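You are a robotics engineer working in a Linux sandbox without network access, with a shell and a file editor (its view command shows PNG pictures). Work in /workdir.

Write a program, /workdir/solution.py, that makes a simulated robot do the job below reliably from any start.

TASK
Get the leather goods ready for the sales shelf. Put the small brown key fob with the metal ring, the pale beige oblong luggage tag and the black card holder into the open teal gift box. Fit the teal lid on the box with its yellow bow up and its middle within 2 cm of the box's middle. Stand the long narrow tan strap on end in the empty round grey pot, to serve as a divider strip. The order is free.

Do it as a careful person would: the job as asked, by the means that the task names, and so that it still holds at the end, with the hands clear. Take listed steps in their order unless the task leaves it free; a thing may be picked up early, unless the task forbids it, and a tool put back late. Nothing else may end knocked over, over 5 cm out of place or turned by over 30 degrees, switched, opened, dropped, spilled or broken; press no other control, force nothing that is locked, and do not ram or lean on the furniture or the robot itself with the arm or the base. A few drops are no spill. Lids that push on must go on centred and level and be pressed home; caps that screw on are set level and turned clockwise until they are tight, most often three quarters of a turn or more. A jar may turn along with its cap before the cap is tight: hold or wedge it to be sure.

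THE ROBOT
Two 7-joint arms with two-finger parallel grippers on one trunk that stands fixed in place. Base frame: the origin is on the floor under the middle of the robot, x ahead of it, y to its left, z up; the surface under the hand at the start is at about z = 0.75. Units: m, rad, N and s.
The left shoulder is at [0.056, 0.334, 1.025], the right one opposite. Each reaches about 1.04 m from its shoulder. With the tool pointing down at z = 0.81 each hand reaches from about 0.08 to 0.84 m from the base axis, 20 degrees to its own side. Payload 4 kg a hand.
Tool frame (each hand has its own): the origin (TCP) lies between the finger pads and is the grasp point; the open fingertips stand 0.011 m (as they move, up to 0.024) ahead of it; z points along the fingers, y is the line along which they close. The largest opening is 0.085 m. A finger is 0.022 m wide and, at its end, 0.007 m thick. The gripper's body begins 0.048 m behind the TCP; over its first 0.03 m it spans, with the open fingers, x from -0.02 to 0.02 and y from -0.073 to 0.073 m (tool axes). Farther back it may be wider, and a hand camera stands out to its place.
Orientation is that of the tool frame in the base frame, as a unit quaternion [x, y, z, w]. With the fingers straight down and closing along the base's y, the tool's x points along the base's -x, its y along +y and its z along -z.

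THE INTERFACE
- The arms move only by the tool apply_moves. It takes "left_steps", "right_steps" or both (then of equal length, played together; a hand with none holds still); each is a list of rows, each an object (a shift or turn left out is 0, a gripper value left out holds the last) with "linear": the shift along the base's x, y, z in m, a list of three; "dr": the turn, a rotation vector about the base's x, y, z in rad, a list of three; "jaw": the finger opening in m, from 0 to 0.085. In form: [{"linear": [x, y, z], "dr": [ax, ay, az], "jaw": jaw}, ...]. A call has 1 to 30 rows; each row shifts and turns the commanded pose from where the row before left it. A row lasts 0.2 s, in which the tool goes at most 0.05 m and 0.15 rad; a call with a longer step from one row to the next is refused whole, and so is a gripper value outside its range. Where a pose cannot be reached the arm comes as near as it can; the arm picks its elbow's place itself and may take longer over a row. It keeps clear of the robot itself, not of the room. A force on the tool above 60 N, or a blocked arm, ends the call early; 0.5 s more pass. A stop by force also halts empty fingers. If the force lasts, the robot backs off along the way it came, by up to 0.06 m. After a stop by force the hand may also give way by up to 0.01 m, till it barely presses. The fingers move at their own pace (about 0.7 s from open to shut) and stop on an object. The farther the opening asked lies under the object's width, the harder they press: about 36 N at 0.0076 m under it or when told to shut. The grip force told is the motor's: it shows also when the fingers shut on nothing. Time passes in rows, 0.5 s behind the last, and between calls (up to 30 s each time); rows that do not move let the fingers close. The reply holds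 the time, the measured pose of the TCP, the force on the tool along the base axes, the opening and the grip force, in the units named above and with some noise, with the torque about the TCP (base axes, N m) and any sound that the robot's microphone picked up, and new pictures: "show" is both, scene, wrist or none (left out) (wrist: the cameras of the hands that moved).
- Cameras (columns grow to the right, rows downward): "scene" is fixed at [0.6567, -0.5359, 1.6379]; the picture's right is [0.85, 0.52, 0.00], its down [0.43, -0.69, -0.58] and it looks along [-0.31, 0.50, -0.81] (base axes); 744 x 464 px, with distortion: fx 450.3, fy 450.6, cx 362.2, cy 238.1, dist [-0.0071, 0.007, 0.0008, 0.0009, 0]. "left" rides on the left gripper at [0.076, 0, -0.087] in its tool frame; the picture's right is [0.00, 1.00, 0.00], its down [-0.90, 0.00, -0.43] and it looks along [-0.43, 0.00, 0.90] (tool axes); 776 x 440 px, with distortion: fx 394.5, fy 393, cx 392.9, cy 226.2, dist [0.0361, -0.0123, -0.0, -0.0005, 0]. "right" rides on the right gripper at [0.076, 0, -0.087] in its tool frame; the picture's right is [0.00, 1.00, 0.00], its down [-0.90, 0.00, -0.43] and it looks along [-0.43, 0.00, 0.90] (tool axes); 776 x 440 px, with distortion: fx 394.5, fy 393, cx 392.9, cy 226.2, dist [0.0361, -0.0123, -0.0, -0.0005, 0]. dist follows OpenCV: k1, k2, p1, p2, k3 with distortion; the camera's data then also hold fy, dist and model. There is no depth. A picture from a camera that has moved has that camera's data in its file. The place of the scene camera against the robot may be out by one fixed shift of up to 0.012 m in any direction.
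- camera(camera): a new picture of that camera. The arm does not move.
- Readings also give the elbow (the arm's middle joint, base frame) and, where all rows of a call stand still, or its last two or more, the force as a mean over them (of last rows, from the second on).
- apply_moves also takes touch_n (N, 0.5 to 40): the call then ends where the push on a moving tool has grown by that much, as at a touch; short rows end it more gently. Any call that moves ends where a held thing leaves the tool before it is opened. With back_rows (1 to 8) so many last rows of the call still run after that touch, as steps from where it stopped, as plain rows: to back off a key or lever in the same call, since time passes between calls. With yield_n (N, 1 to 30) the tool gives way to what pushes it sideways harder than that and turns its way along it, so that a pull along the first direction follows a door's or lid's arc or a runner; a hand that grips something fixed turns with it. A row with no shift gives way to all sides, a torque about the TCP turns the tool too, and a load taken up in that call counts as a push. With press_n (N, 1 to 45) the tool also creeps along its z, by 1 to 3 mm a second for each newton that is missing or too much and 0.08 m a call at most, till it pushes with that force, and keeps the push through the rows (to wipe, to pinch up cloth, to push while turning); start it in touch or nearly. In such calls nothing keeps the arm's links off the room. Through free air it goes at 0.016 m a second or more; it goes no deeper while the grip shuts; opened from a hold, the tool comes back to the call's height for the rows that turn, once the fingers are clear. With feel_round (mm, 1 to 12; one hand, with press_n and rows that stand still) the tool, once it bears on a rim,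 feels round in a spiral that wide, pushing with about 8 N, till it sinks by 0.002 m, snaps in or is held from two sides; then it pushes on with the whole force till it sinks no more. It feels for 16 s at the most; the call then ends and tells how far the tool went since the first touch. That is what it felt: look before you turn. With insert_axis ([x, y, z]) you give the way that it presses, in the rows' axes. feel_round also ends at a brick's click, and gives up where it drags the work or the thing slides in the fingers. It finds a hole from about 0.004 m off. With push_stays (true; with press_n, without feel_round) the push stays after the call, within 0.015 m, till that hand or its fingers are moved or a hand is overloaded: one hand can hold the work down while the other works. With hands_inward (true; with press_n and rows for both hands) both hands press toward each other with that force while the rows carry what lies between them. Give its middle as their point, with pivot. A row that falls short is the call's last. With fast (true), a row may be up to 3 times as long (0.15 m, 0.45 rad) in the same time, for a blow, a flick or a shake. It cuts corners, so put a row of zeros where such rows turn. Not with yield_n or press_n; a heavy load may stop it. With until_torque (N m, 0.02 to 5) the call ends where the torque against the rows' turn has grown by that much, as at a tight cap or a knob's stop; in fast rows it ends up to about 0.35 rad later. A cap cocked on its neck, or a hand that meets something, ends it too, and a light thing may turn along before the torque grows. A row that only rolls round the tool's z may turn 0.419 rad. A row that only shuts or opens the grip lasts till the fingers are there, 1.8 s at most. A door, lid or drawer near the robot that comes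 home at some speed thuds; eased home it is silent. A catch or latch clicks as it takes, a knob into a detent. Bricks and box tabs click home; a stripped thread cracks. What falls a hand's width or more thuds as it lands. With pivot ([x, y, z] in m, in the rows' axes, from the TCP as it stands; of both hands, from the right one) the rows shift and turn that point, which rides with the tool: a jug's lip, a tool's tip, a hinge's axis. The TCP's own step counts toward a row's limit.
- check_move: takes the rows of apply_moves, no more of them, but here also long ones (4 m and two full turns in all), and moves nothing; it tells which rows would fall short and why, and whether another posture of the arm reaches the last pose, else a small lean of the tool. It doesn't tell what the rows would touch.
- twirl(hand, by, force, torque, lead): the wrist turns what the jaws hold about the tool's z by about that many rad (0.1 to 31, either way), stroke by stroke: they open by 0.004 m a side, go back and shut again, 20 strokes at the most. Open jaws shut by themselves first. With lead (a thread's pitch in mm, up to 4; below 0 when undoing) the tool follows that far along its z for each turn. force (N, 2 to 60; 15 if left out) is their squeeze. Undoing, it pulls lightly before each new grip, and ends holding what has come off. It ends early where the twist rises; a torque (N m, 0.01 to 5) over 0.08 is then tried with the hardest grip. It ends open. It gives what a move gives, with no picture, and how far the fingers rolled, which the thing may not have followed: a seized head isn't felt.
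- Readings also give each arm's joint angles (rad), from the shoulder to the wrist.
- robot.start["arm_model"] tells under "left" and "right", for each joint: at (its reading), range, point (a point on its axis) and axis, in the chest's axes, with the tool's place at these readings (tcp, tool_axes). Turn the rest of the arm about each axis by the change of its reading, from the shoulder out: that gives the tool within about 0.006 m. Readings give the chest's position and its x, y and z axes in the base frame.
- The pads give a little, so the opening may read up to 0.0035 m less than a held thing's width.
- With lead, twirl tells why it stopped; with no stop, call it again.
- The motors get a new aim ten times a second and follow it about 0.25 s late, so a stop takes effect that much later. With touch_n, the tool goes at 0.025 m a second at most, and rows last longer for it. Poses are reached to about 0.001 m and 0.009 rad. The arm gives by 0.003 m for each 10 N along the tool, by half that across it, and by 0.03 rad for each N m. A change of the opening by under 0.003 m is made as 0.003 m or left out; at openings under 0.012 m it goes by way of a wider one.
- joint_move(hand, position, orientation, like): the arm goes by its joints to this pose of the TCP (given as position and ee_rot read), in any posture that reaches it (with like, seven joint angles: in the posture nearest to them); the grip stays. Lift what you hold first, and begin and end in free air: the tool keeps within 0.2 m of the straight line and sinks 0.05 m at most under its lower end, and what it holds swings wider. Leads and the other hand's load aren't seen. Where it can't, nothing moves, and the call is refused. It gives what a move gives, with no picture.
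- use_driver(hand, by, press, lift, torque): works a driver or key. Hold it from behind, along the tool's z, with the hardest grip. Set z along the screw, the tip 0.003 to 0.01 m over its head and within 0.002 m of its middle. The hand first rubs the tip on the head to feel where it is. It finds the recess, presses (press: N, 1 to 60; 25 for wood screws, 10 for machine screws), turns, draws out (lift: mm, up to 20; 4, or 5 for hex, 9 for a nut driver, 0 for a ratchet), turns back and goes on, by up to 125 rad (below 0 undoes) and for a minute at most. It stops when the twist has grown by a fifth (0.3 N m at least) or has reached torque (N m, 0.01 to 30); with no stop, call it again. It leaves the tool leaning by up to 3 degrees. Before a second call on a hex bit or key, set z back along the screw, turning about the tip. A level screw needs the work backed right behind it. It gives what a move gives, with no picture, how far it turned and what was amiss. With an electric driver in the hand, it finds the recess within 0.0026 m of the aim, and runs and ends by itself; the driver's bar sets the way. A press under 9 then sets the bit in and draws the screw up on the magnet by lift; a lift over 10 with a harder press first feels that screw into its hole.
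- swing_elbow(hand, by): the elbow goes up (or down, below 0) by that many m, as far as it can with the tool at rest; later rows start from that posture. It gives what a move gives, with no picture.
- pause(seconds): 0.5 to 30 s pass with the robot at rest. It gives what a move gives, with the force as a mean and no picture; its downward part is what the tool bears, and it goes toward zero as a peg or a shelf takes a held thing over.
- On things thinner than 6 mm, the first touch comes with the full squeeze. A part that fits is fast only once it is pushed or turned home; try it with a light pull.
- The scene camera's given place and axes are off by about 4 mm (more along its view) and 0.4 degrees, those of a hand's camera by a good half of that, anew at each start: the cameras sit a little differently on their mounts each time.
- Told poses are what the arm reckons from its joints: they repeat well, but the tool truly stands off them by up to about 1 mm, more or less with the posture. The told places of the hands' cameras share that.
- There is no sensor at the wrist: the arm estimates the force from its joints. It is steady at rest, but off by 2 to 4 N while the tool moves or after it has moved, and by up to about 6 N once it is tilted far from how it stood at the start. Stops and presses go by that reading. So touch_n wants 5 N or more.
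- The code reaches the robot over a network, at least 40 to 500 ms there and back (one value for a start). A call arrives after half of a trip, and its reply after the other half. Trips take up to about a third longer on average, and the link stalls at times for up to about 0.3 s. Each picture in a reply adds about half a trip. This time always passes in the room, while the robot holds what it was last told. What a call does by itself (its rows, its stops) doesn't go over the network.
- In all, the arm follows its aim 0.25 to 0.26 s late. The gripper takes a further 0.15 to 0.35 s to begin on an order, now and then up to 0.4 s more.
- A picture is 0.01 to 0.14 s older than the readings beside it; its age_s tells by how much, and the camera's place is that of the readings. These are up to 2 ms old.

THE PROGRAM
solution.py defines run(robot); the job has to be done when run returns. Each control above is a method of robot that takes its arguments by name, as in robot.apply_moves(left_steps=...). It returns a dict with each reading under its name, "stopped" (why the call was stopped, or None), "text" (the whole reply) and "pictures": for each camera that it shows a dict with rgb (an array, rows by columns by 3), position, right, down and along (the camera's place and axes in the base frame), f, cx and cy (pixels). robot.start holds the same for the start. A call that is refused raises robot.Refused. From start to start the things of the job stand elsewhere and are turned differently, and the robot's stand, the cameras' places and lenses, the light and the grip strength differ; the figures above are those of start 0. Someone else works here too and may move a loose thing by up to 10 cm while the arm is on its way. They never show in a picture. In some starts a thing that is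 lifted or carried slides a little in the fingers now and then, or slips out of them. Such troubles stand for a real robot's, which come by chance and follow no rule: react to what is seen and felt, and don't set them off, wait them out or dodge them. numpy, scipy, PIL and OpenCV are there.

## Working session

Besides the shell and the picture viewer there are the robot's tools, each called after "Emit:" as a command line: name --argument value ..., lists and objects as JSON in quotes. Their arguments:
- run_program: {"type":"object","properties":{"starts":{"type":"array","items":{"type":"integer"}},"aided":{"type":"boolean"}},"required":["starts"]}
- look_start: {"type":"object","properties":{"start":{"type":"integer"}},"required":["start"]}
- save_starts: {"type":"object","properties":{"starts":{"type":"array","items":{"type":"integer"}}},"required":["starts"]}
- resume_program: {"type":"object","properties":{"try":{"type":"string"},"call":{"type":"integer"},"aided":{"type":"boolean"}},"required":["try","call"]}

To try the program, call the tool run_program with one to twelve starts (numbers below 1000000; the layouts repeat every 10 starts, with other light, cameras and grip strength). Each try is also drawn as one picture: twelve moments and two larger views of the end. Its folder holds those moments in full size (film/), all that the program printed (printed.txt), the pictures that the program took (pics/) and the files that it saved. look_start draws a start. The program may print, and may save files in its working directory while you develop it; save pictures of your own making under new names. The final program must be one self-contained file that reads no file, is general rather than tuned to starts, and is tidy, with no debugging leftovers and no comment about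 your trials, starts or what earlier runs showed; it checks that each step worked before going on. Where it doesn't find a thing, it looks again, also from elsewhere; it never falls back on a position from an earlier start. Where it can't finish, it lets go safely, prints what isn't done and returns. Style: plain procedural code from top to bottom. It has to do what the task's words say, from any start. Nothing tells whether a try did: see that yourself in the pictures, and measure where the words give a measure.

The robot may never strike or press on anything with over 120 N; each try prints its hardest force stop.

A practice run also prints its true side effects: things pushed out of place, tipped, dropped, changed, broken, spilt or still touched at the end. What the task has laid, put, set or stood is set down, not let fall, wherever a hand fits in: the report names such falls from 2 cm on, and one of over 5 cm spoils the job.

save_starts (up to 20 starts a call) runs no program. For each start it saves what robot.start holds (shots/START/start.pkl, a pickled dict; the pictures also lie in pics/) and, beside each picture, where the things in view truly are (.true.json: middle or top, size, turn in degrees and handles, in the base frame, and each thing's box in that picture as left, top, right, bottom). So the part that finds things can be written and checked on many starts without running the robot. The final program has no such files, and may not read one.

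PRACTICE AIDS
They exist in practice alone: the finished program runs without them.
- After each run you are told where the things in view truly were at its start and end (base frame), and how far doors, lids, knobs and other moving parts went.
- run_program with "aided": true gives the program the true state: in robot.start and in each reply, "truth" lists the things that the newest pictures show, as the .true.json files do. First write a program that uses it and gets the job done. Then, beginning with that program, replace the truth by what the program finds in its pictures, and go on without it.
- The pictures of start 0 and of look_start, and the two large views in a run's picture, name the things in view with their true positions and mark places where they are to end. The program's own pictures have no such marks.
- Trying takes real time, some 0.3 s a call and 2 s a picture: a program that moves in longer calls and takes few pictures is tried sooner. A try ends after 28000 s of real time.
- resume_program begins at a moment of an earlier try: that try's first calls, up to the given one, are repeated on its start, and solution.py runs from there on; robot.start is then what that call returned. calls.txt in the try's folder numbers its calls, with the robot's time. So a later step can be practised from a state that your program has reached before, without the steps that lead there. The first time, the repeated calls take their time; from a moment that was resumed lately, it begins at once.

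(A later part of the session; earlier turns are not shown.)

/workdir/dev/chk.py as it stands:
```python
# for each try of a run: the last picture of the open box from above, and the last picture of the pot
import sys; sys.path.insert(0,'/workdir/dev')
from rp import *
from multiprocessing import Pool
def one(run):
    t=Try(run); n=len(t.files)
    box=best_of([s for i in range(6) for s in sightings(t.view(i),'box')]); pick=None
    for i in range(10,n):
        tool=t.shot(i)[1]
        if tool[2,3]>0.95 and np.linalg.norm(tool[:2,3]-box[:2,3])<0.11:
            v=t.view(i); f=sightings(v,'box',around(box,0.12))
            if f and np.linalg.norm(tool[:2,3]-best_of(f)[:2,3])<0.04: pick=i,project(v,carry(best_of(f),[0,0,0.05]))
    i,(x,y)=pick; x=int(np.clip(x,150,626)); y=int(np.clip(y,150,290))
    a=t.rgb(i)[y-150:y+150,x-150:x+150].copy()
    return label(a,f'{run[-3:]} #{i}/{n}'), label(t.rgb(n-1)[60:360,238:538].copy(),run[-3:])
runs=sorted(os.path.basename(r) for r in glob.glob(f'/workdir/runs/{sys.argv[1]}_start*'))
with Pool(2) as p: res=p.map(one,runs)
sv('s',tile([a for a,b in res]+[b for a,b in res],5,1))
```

View /workdir/view/s.png

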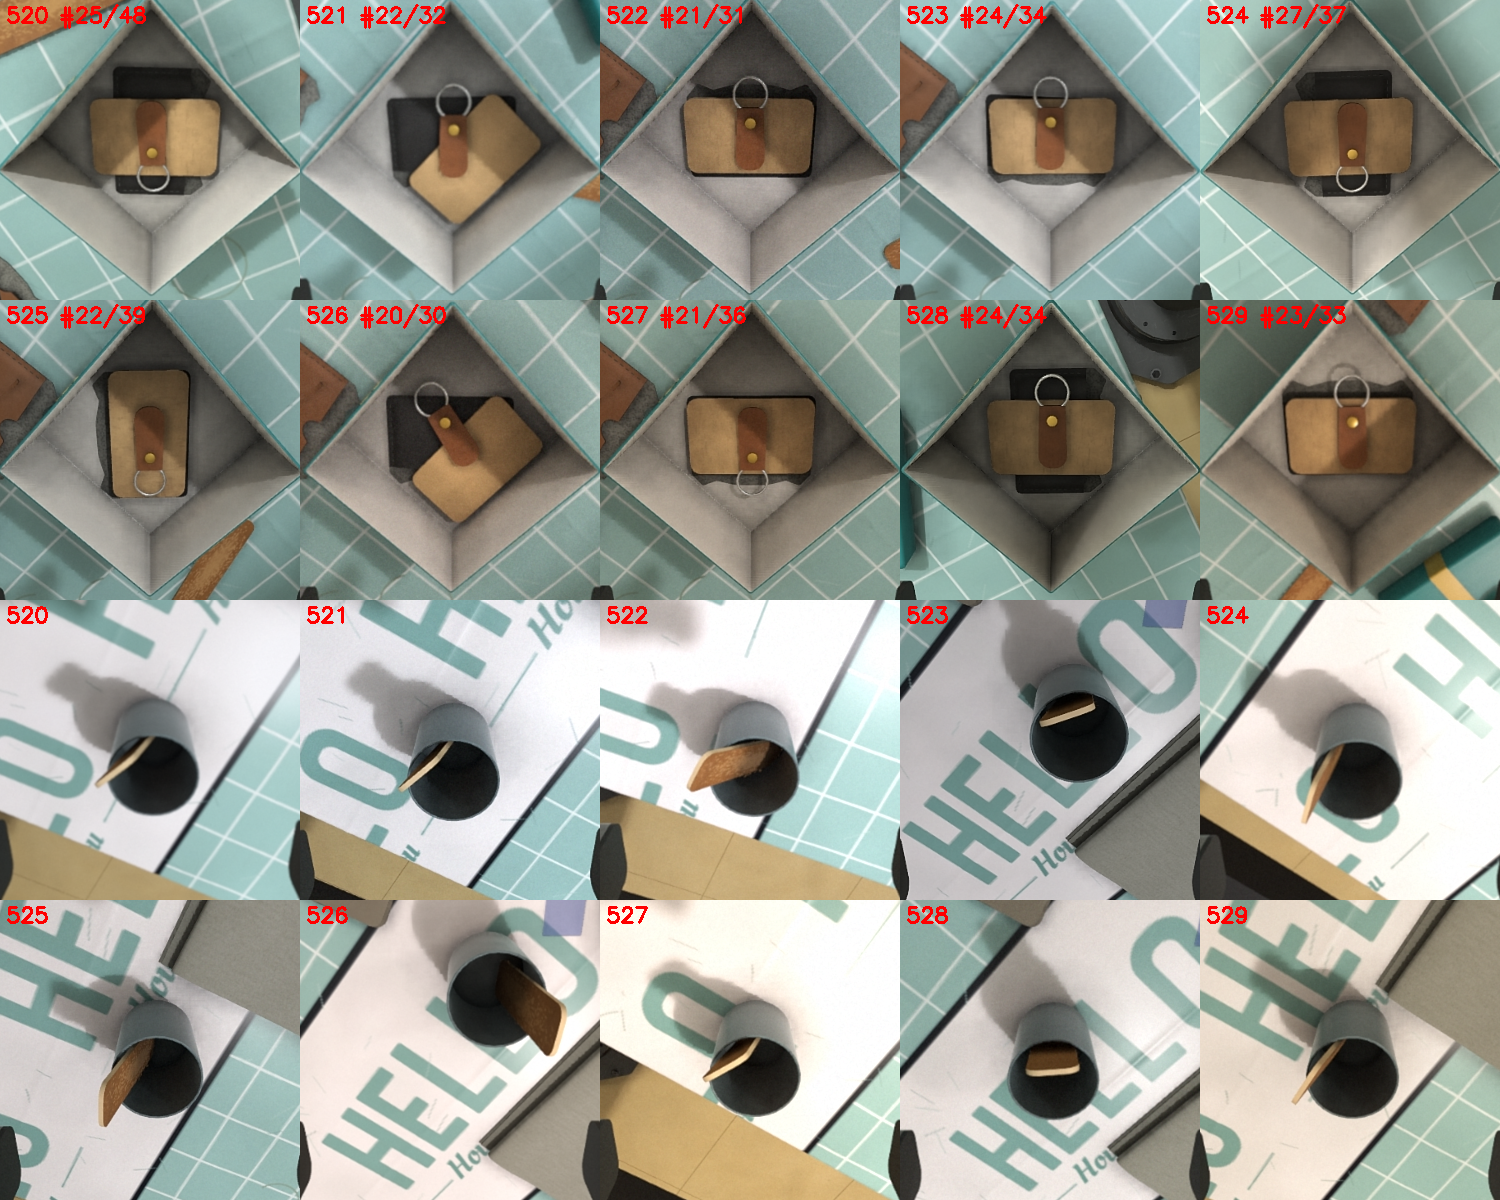

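```bash
cd /workdir && python dev/rp.py 041_start521 14 15 16 17 18 | head; cp view/s.png view/a.png; python dev/rp.py 041_start526 14 15 16 17; sed -n '76,100p' runs/041_start526/calls.txt | tr '\n' ';'; echo; sed -n '80,110p' runs/041_start521/calls.txt | tr '\n' ';'; python -c "
import cv2,numpy as np
a=cv2.imread('view/a.png'); b=cv2.imread('view/s.png'); cv2.imwrite('view/s.png',cv2.resize(np.vstack([a,b]),None,fx=.6,fy=.6))"
```

```text
14 left [ 0.5193  0.0755  0.9893 -2.2866  0.0034  0.0026]
15 right [ 0.5027 -0.2566  0.9884 -0.8335  0.005  -0.0015]
16 right [ 0.5522 -0.3067  0.9896 -1.0666  0.0005 -0.    ]
17 right [ 0.5503 -0.3025  0.7649 -1.059   0.0018  0.0004]
18 right [ 0.519   0.0757  0.9896 -1.457   0.0032  0.0016]
14 right [ 0.4236 -0.358   0.9903  2.6869  0.0039  0.001 ]
15 right [ 0.4232 -0.3574  0.7649  2.6867  0.0039 -0.0004]
16 right [0.5394 0.102  0.9894 1.6386 0.0043 0.001 ]
17 left [ 0.4452  0.4402  0.9898  3.0759  0.005  -0.0004]
76 130.4 s apply_moves;77 130.6 s check_move;78 134.0 s apply_moves;79 135.2 s pause;80 135.3 s camera;81 135.6 s check_move;82 137.2 s apply_moves;83 143.6 s apply_moves;84 146.2 s apply_moves;85 147.4 s pause;86 147.5 s camera;87 148.5 s apply_moves;88 150.3 s apply_moves;89 150.8 s check_move;90 155.7 s apply_moves;91 156.8 s pause;92 157.0 s camera;93 157.9 s apply_moves;94 159.1 s pause;95 159.9 s apply_moves;96 164.4 s apply_moves;97 167.0 s apply_moves;98 168.7 s apply_moves;99 170.7 s apply_moves;100 172.2 s apply_moves;
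80 163.8 s pause;81 164.2 s camera;82 164.9 s check_move;83 167.0 s apply_moves;84 173.8 s apply_moves;85 174.8 s apply_moves;86 177.7 s apply_moves;87 179.0 s pause;88 179.3 s camera;89 180.5 s apply_moves;90 183.1 s apply_moves;91 183.7 s check_move;92 188.8 s apply_moves;93 191.0 s apply_moves;94 192.6 s apply_moves;95 194.3 s apply_moves;96 195.5 s pause;97 195.9 s camera;98 199.5 s apply_moves;99 199.8 s check_move;100 202.3 s apply_moves;101 203.5 s pause;102 203.8 s camera;103 204.4 s check_move;104 206.2 s apply_moves;105 212.8 s apply_moves;106 215.5 s apply_moves;107 216.8 s pause;108 217.2 s camera;109 218.4 s apply_moves;110 220.5 s apply_moves;
```

View /workdir/view/s.png

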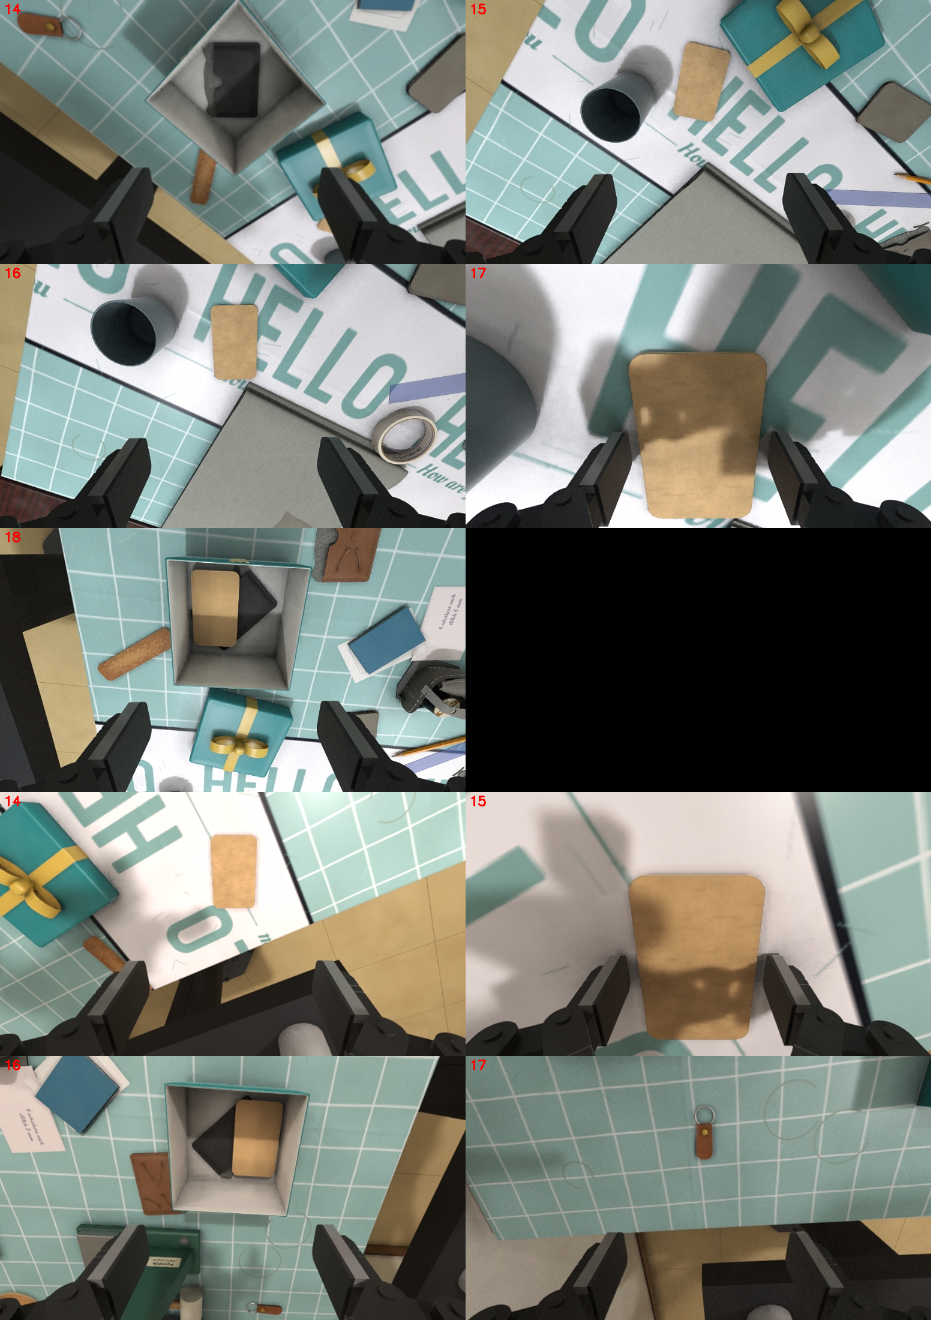

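```bash
cd /workdir && cmp dev/sol.py solution.py && sed -n '/^def lean_strap/,/^def strap_stands/p' solution.py
```

```text
def lean_strap(job, hand, view):
    """If the view shows that the strap has swung upright in the fingers, ease it off the floor and lean it again."""
    seen, _, _ = fit_thing(view, 'strap', view['tool'] @ job['loads'][hand]['held'], GRIPPED, (0.02, 0.01, 0.005))
    if seen[2, 2] < 0.4 * LEAN:
        start = job['aim'][hand]
        turned = start - [0, 0, 0, 0, LEAN / 2, 0]
        end = shifted(turned, 0.02 * (stance_pose(start) - stance_pose(turned))[:3, 2] - 0.001 * UP)
        move(job, hand, shifted(start, 0.006 * UP), shifted(end, 0.006 * UP), end, step=0.001)


def on_rim(job, yaw, lean):
    """The pose of the strap that stands in the pot and rests on its rim, leaning away from a hand with this yaw."""
    axes = turn(UP * (yaw + np.pi)) @ turn([0, lean - np.pi / 2, 0])
    rim = job['where']['pot'][:3, 3] - 0.027 * heading(yaw) + THINGS['pot']['height'] * UP
    return pose_of(rim - axes[:, 0] * ((THINGS['pot']['height'] - FLOOR) / np.cos(lean) - 0.065), axes)


def slump_yaw(job, view, yaw):
    """If the view shows that the strap's foot has slid across the pot: the yaw of a hand that then faces it."""
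    seen = np.median([fit_thing(view, 'strap', on_rim(job, yaw + twist, lean), LOOSE, (0.006, 0.003))[0]
                      for twist in (-0.2, 0, 0.2) for lean in (LEAN, SLUMP)], 0)
    facing = nearest(yaw_of(seen) + np.pi, 2 * np.pi, yaw)
    return facing if seen[2, 2] > np.sin(SLUMP - 0.08) and abs(facing - yaw) < 0.5 else None


def stand_up_again(job, hand, yaw):
    """Grip the slumped strap by its head and bring its foot back to the middle of the pot."""
    grip = stance_pose(touching(np.array([0.051, 0, -0.006]), (np.pi, -0.26, 0), 0.03))
    slumped, upright = (stance_of(on_rim(job, yaw, lean) @ grip, yaw) for lean in (SLUMP, LEAN))
    upright = shifted(upright, 0.002 * heading(yaw) + 0.001 * UP)
    path = [shifted(slumped, 0.005 * UP), shifted(upright, 0.004 * UP), upright]
    if in_reach(job, hand, [slumped, *path]) and move(job, hand, slumped, step=0.003):
        set_jaw(job, hand, 0.0)
        if holds(job, hand, 'strap'):
            move(job, hand, *path, step=0.003)


def release_strap(job, hand):
    """Open the fingers, and lift the hand clear once the strap stays standing."""
    for _ in range(3):
        set_jaw(job, hand, 0.05)
        yaw = slump_yaw(job, look(job, hand), job['aim'][hand][3])
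        if yaw is None:
            break
        stand_up_again(job, hand, yaw)
    let_go(job, hand, 0.05)


def set_in_pot(job, hand, stance):
    """Lower the upright strap to the stance; let go if it got there and the pot's dark inside shows round its foot."""
    if lower(job, hand, stance, 0) < 0.008:
        view = look(job, hand)
        if np.mean(light_at(view, carry(job['where']['pot'], patch(0.018, 0.018, FLOOR, 12, 12))) < -1.6) > 0.5:
            lean_strap(job, hand, view)
            release_strap(job, hand)
    rise(job, hand, TABLE + 0.26)


def strap_stands(job, name):
```

Emit:
run_program --starts '[530,531,532,533,534,535,536,537,538,539]'

```text
start 530: the program ran to its end; ended at 366 s after 214 calls; force stops 0; side effects: none; picture: runs/044_start530/film.png
truly, at the start (base frame, m): leather key fob middle [0.584, 0.253, 0.753], turned -170.0 degrees; gift box top [0.482, 0.11, 0.754], turned -161.0 degrees; leather luggage tag middle [0.448, -0.125, 0.751], turned 32.0 degrees; plain card holder middle [0.461, 0.365, 0.753], turned 125.0 degrees; box lid middle [0.645, -0.113, 0.776], turned -92.0 degrees; gift box middle [0.482, 0.11, 0.798], turned -161.0 degrees; leather strap middle [0.505, -0.003, 0.751], turned 85.0 degrees; brush pot top [0.492, -0.356, 0.754], turned -87.0 degrees; brush pot middle [0.492, -0.356, 0.792], turned -87.0 degrees; rivet press lever middle [0.828, 0.334, 1.039], turned to -0.0 degrees (shut 0.0, open 55.0); rivet press ram middle [0.79, 0.3, 0.895], slid to -0.0 (shut 0.0, open 0.026)
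truly, at the end (base frame, m): leather key fob middle [0.486, 0.121, 0.765], turned -115.0 degrees; gift box top [0.482, 0.11, 0.754], turned -161.0 degrees; leather luggage tag middle [0.482, 0.111, 0.761], turned 65.0 degrees; plain card holder middle [0.48, 0.105, 0.757], turned 155.0 degrees; box lid middle [0.483, 0.109, 0.847], turned -71.0 degrees; gift box middle [0.482, 0.11, 0.798], turned -161.0 degrees; leather strap middle [0.501, -0.34, 0.817], turned 149.0 degrees; brush pot top [0.492, -0.356, 0.754], turned -87.0 degrees; brush pot middle [0.492, -0.356, 0.792], turned -87.0 degrees
truly, parts that move: rivet press lever turns from 0 (shut) to 55 (open) degrees: -0 at the start, -0 to -0 on the way, -0 at the end; rivet press ram slides from 0 (shut) to 26 (open) mm: -0 at the start, -0 to -0 on the way, -0 at the end
The goods are in the closed box and the strap stands in the pot.

start 531: the program ran to its end; ended at 376 s after 207 calls; force stops 0; side effects: none; picture: runs/044_start531/film.png
truly, at the start (base frame, m): leather key fob middle [0.391, 0.277, 0.753], turned 133.0 degrees; gift box top [0.52, 0.077, 0.754], turned 3.0 degrees; leather luggage tag middle [0.503, -0.256, 0.751], turned -151.0 degrees; plain card holder middle [0.352, 0.381, 0.753], turned 3.0 degrees; box lid middle [0.548, -0.129, 0.776], turned -10.0 degrees; gift box middle [0.52, 0.077, 0.798], turned 3.0 degrees; leather strap middle [0.381, -0.004, 0.751], turned -54.0 degrees; rivet press lever middle [0.778, 0.334, 1.039], turned to -0.0 degrees (shut 0.0, open 55.0); rivet press ram middle [0.74, 0.3, 0.895], slid to -0.0 (shut 0.0, open 0.026); brown whisker middle [0.638, 0.205, 0.756], turned -62.0 degrees; brush pot middle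 [0.442, -0.331, 0.792], turned -12.0 degrees; brown whisker middle [0.644, 0.155, 0.756], turned 74.0 degrees; brown nose middle [0.651, 0.181, 0.755], turned 96.0 degrees; brown cat holder middle [0.643, 0.18, 0.753], turned 96.0 degrees; crooked brown whisker middle [0.659, 0.209, 0.756], turned 144.0 degrees; brown whisker middle [0.663, 0.157, 0.756], turned -62.0 degrees
truly, at the end (base frame, m): leather key fob middle [0.513, 0.069, 0.769], turned 49.0 degrees; gift box top [0.518, 0.079, 0.754], turned 3.0 degrees; leather luggage tag middle [0.483, 0.083, 0.773], turned -177.0 degrees; plain card holder middle [0.517, 0.081, 0.757], turned 46.0 degrees; box lid middle [0.519, 0.079, 0.847], turned -87.0 degrees; gift box middle [0.518, 0.079, 0.798], turned 3.0 degrees; leather strap middle [0.449, -0.313, 0.818], turned 160.0 degrees; brush pot top [0.442, -0.331, 0.754], turned -12.0 degrees; brush pot middle [0.442, -0.331, 0.792], turned -12.0 degrees; rivet press lever middle [0.778, 0.334, 1.039], turned to -0.0 degrees (shut 0.0, open 55.0); rivet press ram middle [0.74, 0.3, 0.895], slid to -0.0 (shut 0.0, open 0.026); nylon mallet middle [0.693, 0.414, 0.77], turned -1.0 degrees
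truly, parts that move: rivet press lever turns from 0 (shut) to 55 (open) degrees: -0 at the start, -0 to -0 on the way, -0 at the end; rivet press ram slides from 0 (shut) to 26 (open) mm: -0 at the start, -0 to -0 on the way, -0 at the end; hot stamp lever turns from 0 (shut) to 55 (open) degrees: -0 at the start, -0 to -0 on the way, -0 at the end; hot stamp ram slides from 0 (shut) to 26 (open) mm: -0 at the start, -0 to -0 on the way, -0 at the end; hot stamp switch turns from -12 (shut) to 12 (open) degrees: -12 at the start, -12 to -12 on the way, -12 at the end
The goods are in the closed box and the strap stands in the pot.

start 532: the program ran to its end; ended at 288 s after 174 calls; force stops 0; side effects: none; picture: runs/044_start532/film.png
truly, at the start (base frame, m): leather key fob middle [0.386, 0.355, 0.753], turned 179.0 degrees; gift box top [0.59, 0.1, 0.754], turned 90.0 degrees; leather luggage tag middle [0.434, -0.137, 0.751], turned -45.0 degrees; plain card holder middle [0.523, 0.244, 0.753], turned -88.0 degrees; box lid middle [0.612, -0.141, 0.776], turned 179.0 degrees; gift box middle [0.59, 0.1, 0.798], turned 90.0 degrees; leather strap middle [0.402, 0.027, 0.751], turned -10.0 degrees; brush pot top [0.457, -0.386, 0.754], turned -147.0 degrees; brush pot middle [0.457, -0.386, 0.792], turned -147.0 degrees; rivet press lever middle [0.828, 0.334, 1.039], turned to -0.0 degrees (shut 0.0, open 55.0)
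truly, at the end (base frame, m): leather key fob middle [0.599, 0.092, 0.766], turned 135.0 degrees; gift box top [0.591, 0.1, 0.754], turned 90.0 degrees; leather luggage tag middle [0.59, 0.098, 0.761], turned -45.0 degrees; plain card holder middle [0.595, 0.094, 0.757], turned -134.0 degrees; box lid middle [0.591, 0.099, 0.847], turned -180.0 degrees; gift box middle [0.591, 0.1, 0.798], turned 90.0 degrees; leather strap middle [0.456, -0.368, 0.817], turned 3.0 degrees; brush pot top [0.457, -0.386, 0.754], turned -147.0 degrees; brush pot middle [0.457, -0.386, 0.792], turned -147.0 degrees
truly, parts that move: rivet press lever turns from 0 (shut) to 55 (open) degrees: -0 at the start, -0 to -0 on the way, -0 at the end; rivet press ram slides from 0 (shut) to 26 (open) mm: -0 at the start, -0 to -0 on the way, -0 at the end
The goods are in the closed box and the strap stands in the pot.

start 533: the program ran to its end; ended at 362 s after 186 calls; force stops 0; side effects: none; picture: runs/044_start533/film.png
truly, at the start (base frame, m): leather key fob middle [0.365, 0.418, 0.753], turned 142.0 degrees; gift box top [0.54, 0.15, 0.754], turned 90.0 degrees; leather luggage tag middle [0.372, -0.369, 0.751], turned -63.0 degrees; plain card holder middle [0.413, 0.268, 0.753], turned 84.0 degrees; box lid middle [0.452, -0.074, 0.776], turned 14.0 degrees; gift box middle [0.54, 0.15, 0.798], turned 90.0 degrees; leather strap middle [0.348, -0.026, 0.751], turned 158.0 degrees; brush pot top [0.7, -0.2, 0.754], turned 50.0 degrees; rivet press lever middle [0.778, 0.384, 1.039], turned to -0.0 degrees (shut 0.0, open 55.0); rivet press ram middle [0.74, 0.35, 0.895], slid to -0.0 (shut 0.0, open 0.026); brown whisker middle [0.638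, 0.254, 0.756], turned -62.0 degrees; brown whisker middle [0.644, 0.205, 0.756], turned 74.0 degrees; brown nose middle [0.651, 0.231, 0.755], turned 96.0 degrees; brown cat holder middle [0.644, 0.23, 0.753], turned 96.0 degrees; crooked brown whisker middle [0.659, 0.259, 0.756], turned 144.0 degrees; brown whisker middle [0.663, 0.207, 0.756], turned -62.0 degrees
truly, at the end (base frame, m): box lid middle [0.542, 0.149, 0.847], turned 90.0 degrees; gift box middle [0.541, 0.149, 0.798], turned 90.0 degrees; leather strap middle [0.704, -0.182, 0.818], turned 172.0 degrees; brush pot top [0.7, -0.2, 0.754], turned 49.0 degrees; rivet press ram middle [0.74, 0.35, 0.895], slid to -0.0 (shut 0.0, open 0.026)
truly, parts that move: rivet press lever turns from 0 (shut) to 55 (open) degrees: -0 at the start, -0 to -0 on the way, -0 at the end; rivet press ram slides from 0 (shut) to 26 (open) mm: -0 at the start, -0 to -0 on the way, -0 at the end
The goods are in the closed box and the strap stands in the pot.

start 534: the program ran to its end; ended at 302 s after 180 calls; force stops 0; side effects: none; picture: runs/044_start534/film.png
truly, at the start (base frame, m): leather key fob middle [0.429, 0.302, 0.753], turned -93.0 degrees; gift box top [0.402, -0.028, 0.754], turned 11.0 degrees; leather luggage tag middle [0.522, -0.146, 0.751], turned -140.0 degrees; plain card holder middle [0.351, 0.177, 0.753], turned -163.0 degrees; box lid middle [0.507, -0.305, 0.776], turned 4.0 degrees; gift box middle [0.402, -0.028, 0.798], turned 11.0 degrees; leather strap middle [0.31, -0.159, 0.751], turned 75.0 degrees; brush pot top [0.377, -0.283, 0.754], turned 0.0 degrees; rivet press lever middle [0.728, 0.284, 1.039], turned to -0.0 degrees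 (shut 0.0, open 55.0); rivet press ram middle [0.69, 0.25, 0.895], slid to -0.0 (shut 0.0, open 0.026); brown whisker middle [0.588, 0.154, 0.756], turned -62.0 degrees; brown whisker middle [0.594, 0.105, 0.756], turned 74.0 degrees; brown nose middle [0.601, 0.131, 0.755], turned 96.0 degrees; brown cat holder middle [0.594, 0.13, 0.753], turned 96.0 degrees; crooked brown whisker middle [0.609, 0.159, 0.756], turned 144.0 degrees; brown whisker middle [0.613, 0.107, 0.756], turned -62.0 degrees
truly, at the end (base frame, m): leather key fob middle [0.409, -0.019, 0.766], turned -124.0 degrees; gift box top [0.402, -0.028, 0.754], turned 12.0 degrees; leather luggage tag middle [0.404, -0.03, 0.761], turned -148.0 degrees; plain card holder middle [0.407, -0.035, 0.757], turned -135.0 degrees; box lid middle [0.402, -0.029, 0.847], turned 11.0 degrees; gift box middle [0.402, -0.028, 0.798], turned 12.0 degrees; leather strap middle [0.369, -0.266, 0.818], turned 24.0 degrees; brush pot top [0.377, -0.283, 0.754], turned 0.0 degrees; brush pot middle [0.377, -0.283, 0.792], turned 0.0 degrees; rivet press lever middle [0.728, 0.284, 1.039], turned to -0.0 degrees (shut 0.0, open 55.0); rivet press ram middle [0.69, 0.25, 0.895], slid to -0.0 (shut 0.0, open 0.026); hot stamp press middle [0.672, 0.485, 0.862], turned 90.0 degrees; nylon mallet middle [0.643, 0.363, 0.77], turned -1.0 degrees
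truly, parts that move: rivet press lever turns from 0 (shut) to 55 (open) degrees: -0 at the start, -0 to -0 on the way, -0 at the end; rivet press ram slides from 0 (shut) to 26 (open) mm: -0 at the start, -0 to -0 on the way, -0 at the end; hot stamp lever turns from 0 (shut) to 55 (open) degrees: -0 at the start, -0 to -0 on the way, -0 at the end
The goods are in the closed box and the strap stands in the pot.

start 535: the program ran to its end; ended at 458 s after 263 calls; force stops 0; side effects: none; picture: runs/044_start535/film.png
truly, at the start (base frame, m): leather key fob middle [0.528, 0.438, 0.753], turned -65.0 degrees; gift box top [0.54, 0.1, 0.754], turned 90.0 degrees; leather luggage tag middle [0.452, -0.377, 0.751], turned -155.0 degrees; plain card holder middle [0.431, 0.335, 0.753], turned -86.0 degrees; box lid middle [0.433, -0.219, 0.776], turned -154.0 degrees; gift box middle [0.54, 0.1, 0.798], turned 90.0 degrees; leather strap middle [0.408, 0.155, 0.751], turned 20.0 degrees; brush pot top [0.537, -0.367, 0.754], turned -84.0 degrees; brush pot middle [0.537, -0.367, 0.792], turned -84.0 degrees
truly, at the end (base frame, m): box lid middle [0.54, 0.102, 0.847], turned 180.0 degrees; gift box middle [0.54, 0.101, 0.798], turned 90.0 degrees; leather strap middle [0.529, -0.35, 0.817], turned 25.0 degrees; brush pot middle [0.537, -0.367, 0.792], turned -84.0 degrees; rivet press lever middle [0.778, 0.334, 1.039], turned to -0.0 degrees (shut 0.0, open 55.0); rivet press ram middle [0.74, 0.3, 0.895], slid to -0.0 (shut 0.0, open 0.026); nylon mallet middle [0.693, 0.414, 0.77], turned -1.0 degrees
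truly, parts that move: rivet press lever turns from 0 (shut) to 55 (open) degrees: -0 at the start, -0 to -0 on the way, -0 at the end; rivet press ram slides from 0 (shut) to 26 (open) mm: -0 at the start, -0 to -0 on the way, -0 at the end; hot stamp ram slides from 0 (shut) to 26 (open) mm: -0 at the start, -0 to -0 on the way, -0 at the end
The goods are in the closed box and the strap stands in the pot.

start 536: the program ran to its end; ended at 365 s after 214 calls; force stops 0; side effects: none; picture: runs/044_start536/film.png
truly, at the start (base frame, m): leather key fob middle [0.46, 0.438, 0.753], turned 176.0 degrees; gift box top [0.54, 0.1, 0.754], turned 90.0 degrees; leather luggage tag middle [0.424, -0.359, 0.751], turned -116.0 degrees; plain card holder middle [0.369, 0.162, 0.753], turned 52.0 degrees; box lid middle [0.53, -0.124, 0.776], turned -174.0 degrees; gift box middle [0.54, 0.1, 0.798], turned 90.0 degrees; leather strap middle [0.368, -0.12, 0.751], turned -81.0 degrees; brush pot top [0.73, -0.232, 0.754], turned -107.0 degrees; rivet press lever middle [0.778, 0.334, 1.039], turned to -0.0 degrees (shut 0.0, open 55.0); rivet press ram middle [0.74, 0.3, 0.895], slid to -0.0 (shut 0.0, open 0.026); brown whisker middle [0.638, 0.204, 0.756], turned -62.0 degrees; brown nose middle [0.651, 0.181, 0.755], turned 96.0 degrees; brown cat holder middle [0.644, 0.18, 0.753], turned 96.0 degrees; crooked brown whisker middle [0.659, 0.209, 0.756], turned 144.0 degrees; brush pot middle [0.73, -0.232, 0.792], turned -107.0 degrees
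truly, at the end (base frame, m): leather key fob middle [0.547, 0.095, 0.766], turned 135.0 degrees; gift box top [0.541, 0.101, 0.754], turned 90.0 degrees; leather luggage tag middle [0.541, 0.1, 0.761], turned 135.0 degrees; plain card holder middle [0.539, 0.103, 0.757], turned 45.0 degrees; box lid middle [0.54, 0.102, 0.847], turned -180.0 degrees; gift box middle [0.541, 0.101, 0.798], turned 90.0 degrees; leather strap middle [0.735, -0.215, 0.817], turned -11.0 degrees; brush pot top [0.73, -0.232, 0.754], turned -107.0 degrees; rivet press lever middle [0.778, 0.334, 1.039], turned to -0.0 degrees (shut 0.0, open 55.0); rivet press ram middle [0.74, 0.3, 0.895], slid to -0.0 (shut 0.0, open 0.026); nylon mallet middle [0.693, 0.413, 0.77], turned -1.0 degrees
truly, parts that move: rivet press lever turns from 0 (shut) to 55 (open) degrees: -0 at the start, -0 to -0 on the way, -0 at the end; rivet press ram slides from 0 (shut) to 26 (open) mm: -0 at the start, -0 to -0 on the way, -0 at the end
The goods are in the closed box and the strap stands in the pot.

start 537: the program ran to its end; ended at 399 s after 213 calls; force stops 0; side effects: none; picture: runs/044_start537/film.png
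truly, at the start (base frame, m): leather key fob middle [0.581, 0.233, 0.753], turned -30.0 degrees; gift box top [0.59, 0.1, 0.754], turned 90.0 degrees; leather luggage tag middle [0.576, -0.4, 0.751], turned 101.0 degrees; plain card holder middle [0.417, 0.386, 0.753], turned 37.0 degrees; box lid middle [0.685, -0.242, 0.776], turned 175.0 degrees; gift box middle [0.59, 0.1, 0.798], turned 90.0 degrees; leather strap middle [0.435, -0.058, 0.751], turned -10.0 degrees; brush pot top [0.433, -0.318, 0.754], turned -129.0 degrees; brush pot middle [0.433, -0.318, 0.792], turned -129.0 degrees; rivet press lever middle [0.828, 0.334, 1.039], turned to -0.0 degrees (shut 0.0, open 55.0); brown whisker middle [0.694, 0.155, 0.756], turned 74.0 degrees; brown whisker middle [0.688, 0.205, 0.756], turned -62.0 degrees; rivet press ram middle [0.79, 0.3, 0.895], slid to -0.0 (shut 0.0, open 0.026)
truly, at the end (base frame, m): leather key fob middle [0.581, 0.105, 0.766], turned -45.0 degrees; gift box top [0.59, 0.101, 0.754], turned 90.0 degrees; leather luggage tag middle [0.591, 0.101, 0.761], turned 135.0 degrees; plain card holder middle [0.586, 0.107, 0.757], turned 44.0 degrees; box lid middle [0.59, 0.102, 0.847], turned 180.0 degrees; gift box middle [0.59, 0.101, 0.798], turned 90.0 degrees; leather strap middle [0.439, -0.297, 0.819], turned 163.0 degrees; brush pot top [0.433, -0.317, 0.754], turned -129.0 degrees; brush pot middle [0.433, -0.317, 0.792], turned -129.0 degrees
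truly, parts that move: rivet press lever turns from 0 (shut) to 55 (open) degrees: -0 at the start, -0 to -0 on the way, -0 at the end; rivet press ram slides from 0 (shut) to 26 (open) mm: -0 at the start, -0 to -0 on the way, -0 at the end
The goods are in the closed box and the strap stands in the pot.

start 538: the program ran to its end; ended at 293 s after 172 calls; force stops 0; side effects: none; picture: runs/044_start538/film.png
truly, at the start (base frame, m): leather key fob middle [0.443, 0.379, 0.753], turned 62.0 degrees; gift box top [0.328, 0.048, 0.754], turned 16.0 degrees; leather luggage tag middle [0.483, -0.307, 0.751], turned 66.0 degrees; plain card holder middle [0.329, 0.264, 0.753], turned 149.0 degrees; box lid middle [0.518, -0.011, 0.776], turned -32.0 degrees; gift box middle [0.328, 0.048, 0.798], turned 16.0 degrees; leather strap middle [0.322, -0.155, 0.751], turned 80.0 degrees; brush pot top [0.596, -0.218, 0.754], turned 146.0 degrees; brush pot middle [0.596, -0.218, 0.792], turned 146.0 degrees; rivet press lever middle [0.728, 0.334, 1.039], turned to -0.0 degrees (shut 0.0, open 55.0); rivet press ram middle [0.69, 0.3, 0.895], slid to -0.0 (shut 0.0, open 0.026); brown whisker middle [0.594, 0.155, 0.756], turned 74.0 degrees; brown whisker middle [0.588, 0.204, 0.756], turned -62.0 degrees; brown nose middle [0.601, 0.181, 0.755], turned 96.0 degrees; brown cat holder middle [0.594, 0.18, 0.753], turned 96.0 degrees; brown whisker middle [0.613, 0.157, 0.756], turned -62.0 degrees
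truly, at the end (base frame, m): leather key fob middle [0.322, 0.037, 0.766], turned 61.0 degrees; gift box top [0.328, 0.048, 0.754], turned 16.0 degrees; leather luggage tag middle [0.327, 0.048, 0.761], turned 61.0 degrees; plain card holder middle [0.325, 0.043, 0.757], turned 149.0 degrees; box lid middle [0.329, 0.048, 0.847], turned -74.0 degrees; gift box middle [0.328, 0.048, 0.798], turned 16.0 degrees; leather strap middle [0.589, -0.201, 0.818], turned -154.0 degrees; brush pot top [0.596, -0.218, 0.754], turned 146.0 degrees; rivet press lever middle [0.728, 0.334, 1.039], turned to -0.0 degrees (shut 0.0, open 55.0); rivet press ram middle [0.69, 0.3, 0.895], slid to -0.0 (shut 0.0, open 0.026); nylon mallet middle [0.643, 0.413, 0.77], turned -1.0 degrees; brush pot middle [0.596, -0.218, 0.792], turned 146.0 degrees; hot stamp press middle [0.672, 0.535, 0.862], turned 90.0 degrees; hot stamp ram middle [0.7, 0.535, 0.872], slid to -0.0 (shut 0.0, open 0.026); brown whisker middle [0.588, 0.204, 0.756], turned -62.0 degrees
truly, parts that move: rivet press lever turns from 0 (shut) to 55 (open) degrees: -0 at the start, -0 to -0 on the way, -0 at the end; rivet press ram slides from 0 (shut) to 26 (open) mm: -0 at the start, -0 to -0 on the way, -0 at the end; hot stamp ram slides from 0 (shut) to 26 (open) mm: -0 at the start, -0 to -0 on the way, -0 at the end
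The goods are in the closed box and the strap stands in the pot.

start 539: the program ran to its end; ended at 427 s after 212 calls; force stops 0; side effects: none; picture: runs/044_start539/film.png
truly, at the start (base frame, m): leather key fob middle [0.393, 0.31, 0.753], turned -132.0 degrees; gift box top [0.59, 0.15, 0.754], turned 90.0 degrees; leather luggage tag middle [0.392, -0.376, 0.751], turned 38.0 degrees; plain card holder middle [0.41, 0.185, 0.753], turned -54.0 degrees; box lid middle [0.558, -0.055, 0.776], turned -4.0 degrees; gift box middle [0.59, 0.15, 0.798], turned 90.0 degrees; leather strap middle [0.44, 0.071, 0.751], turned 98.0 degrees; brush pot top [0.597, -0.3, 0.754], turned 61.0 degrees; brush pot middle [0.597, -0.3, 0.792], turned 61.0 degrees
truly, at the end (base frame, m): box lid middle [0.591, 0.149, 0.847], turned 90.0 degrees; gift box middle [0.591, 0.15, 0.798], turned 90.0 degrees; leather strap middle [0.597, -0.281, 0.817], turned 2.0 degrees; brush pot top [0.597, -0.299, 0.754], turned 61.0 degrees; brush pot middle [0.597, -0.299, 0.792], turned 61.0 degrees
truly, parts that move: rivet press lever turns from 0 (shut) to 55 (open) degrees: -0 at the start, -0 to -0 on the way, -0 at the end; rivet press ram slides from 0 (shut) to 26 (open) mm: -0 at the start, -0 to -0 on the way, -0 at the end
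The goods are in the closed box and the strap stands in the pot.
```

```bash
cd /workdir && cmp dev/sol.py solution.py && echo same; python dev/chk.py 044; cat dev/rp.py; ls
```

```text
same
# replay the pictures of a clean try
import sys, glob, json, os, numpy as np, cv2
sys.path.insert(0,'/workdir/dev')
import sol
from sol import *
from rs import sv, tile, label, draw, edges
np.set_printoptions(precision=4, suppress=True, linewidth=200)
def cam_in_tool(run, hand):
    j=json.load(open(f'/workdir/runs/{run}/pics/000_{hand}.json'))
    return j
class Try:
    def __init__(s, run):
        s.run=run
        s.files=sorted([f for f in glob.glob(f'/workdir/runs/{run}/pics/*.png') if not os.path.basename(f).startswith('000_')], key=lambda f:int(os.path.basename(f).split('_')[0]))
        s.cal=None
    def hand(s,i): return os.path.basename(s.files[i]).split('_')[1][:-4]
    def rgb(s,i): return cv2.imread(s.files[i])[...,::-1].copy()
    def shot(s,i,w=0.085):
        p=json.load(open(s.files[i][:-3]+'json')); p['rgb']=s.rgb(i)
        A=np.array([p['right'],p['down'],p['along']]).T
        a=np.arcsin(0.4331); M=np.array([[0,1,0],[-np.cos(a),0,-np.sin(a)],[-np.sin(a),0,np.cos(a)]]).T
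        R=Rotation.from_matrix(A@M.T).as_matrix()
        return p, pose_of(np.array(p['position'])-R@[0.0763,0,-0.087],R), w
    def calibrate(s):
        s.mat={}; s.mount={}
        for h in SIDE:
            ids=[i for i in range(10) if s.hand(i)==h]
            views=[make_view(*s.shot(i),np.zeros(6),np.zeros(3)) for i in ids]
            s.mat[h],s.mount[h]=mat_tone(views),find_mount(views)
        s.cal=True
    def view(s,i,w=0.085):
        if not s.cal: s.calibrate()
        return make_view(*s.shot(i,w),s.mount[s.hand(i)],s.mat[s.hand(i)])
if __name__=='__main__':
    t=Try(sys.argv[1]); ids=[int(a) for a in sys.argv[2:]]
    for i in ids: print(i, t.hand(i), stance_of(t.shot(i)[1],0))
    sv('s', tile([label(t.rgb(i), i) for i in ids], 2 if len(ids) < 7 else 3, 1 if len(ids) < 7 else 0.66))
dev
pics
runs
shots
solution.py
start0
view
```

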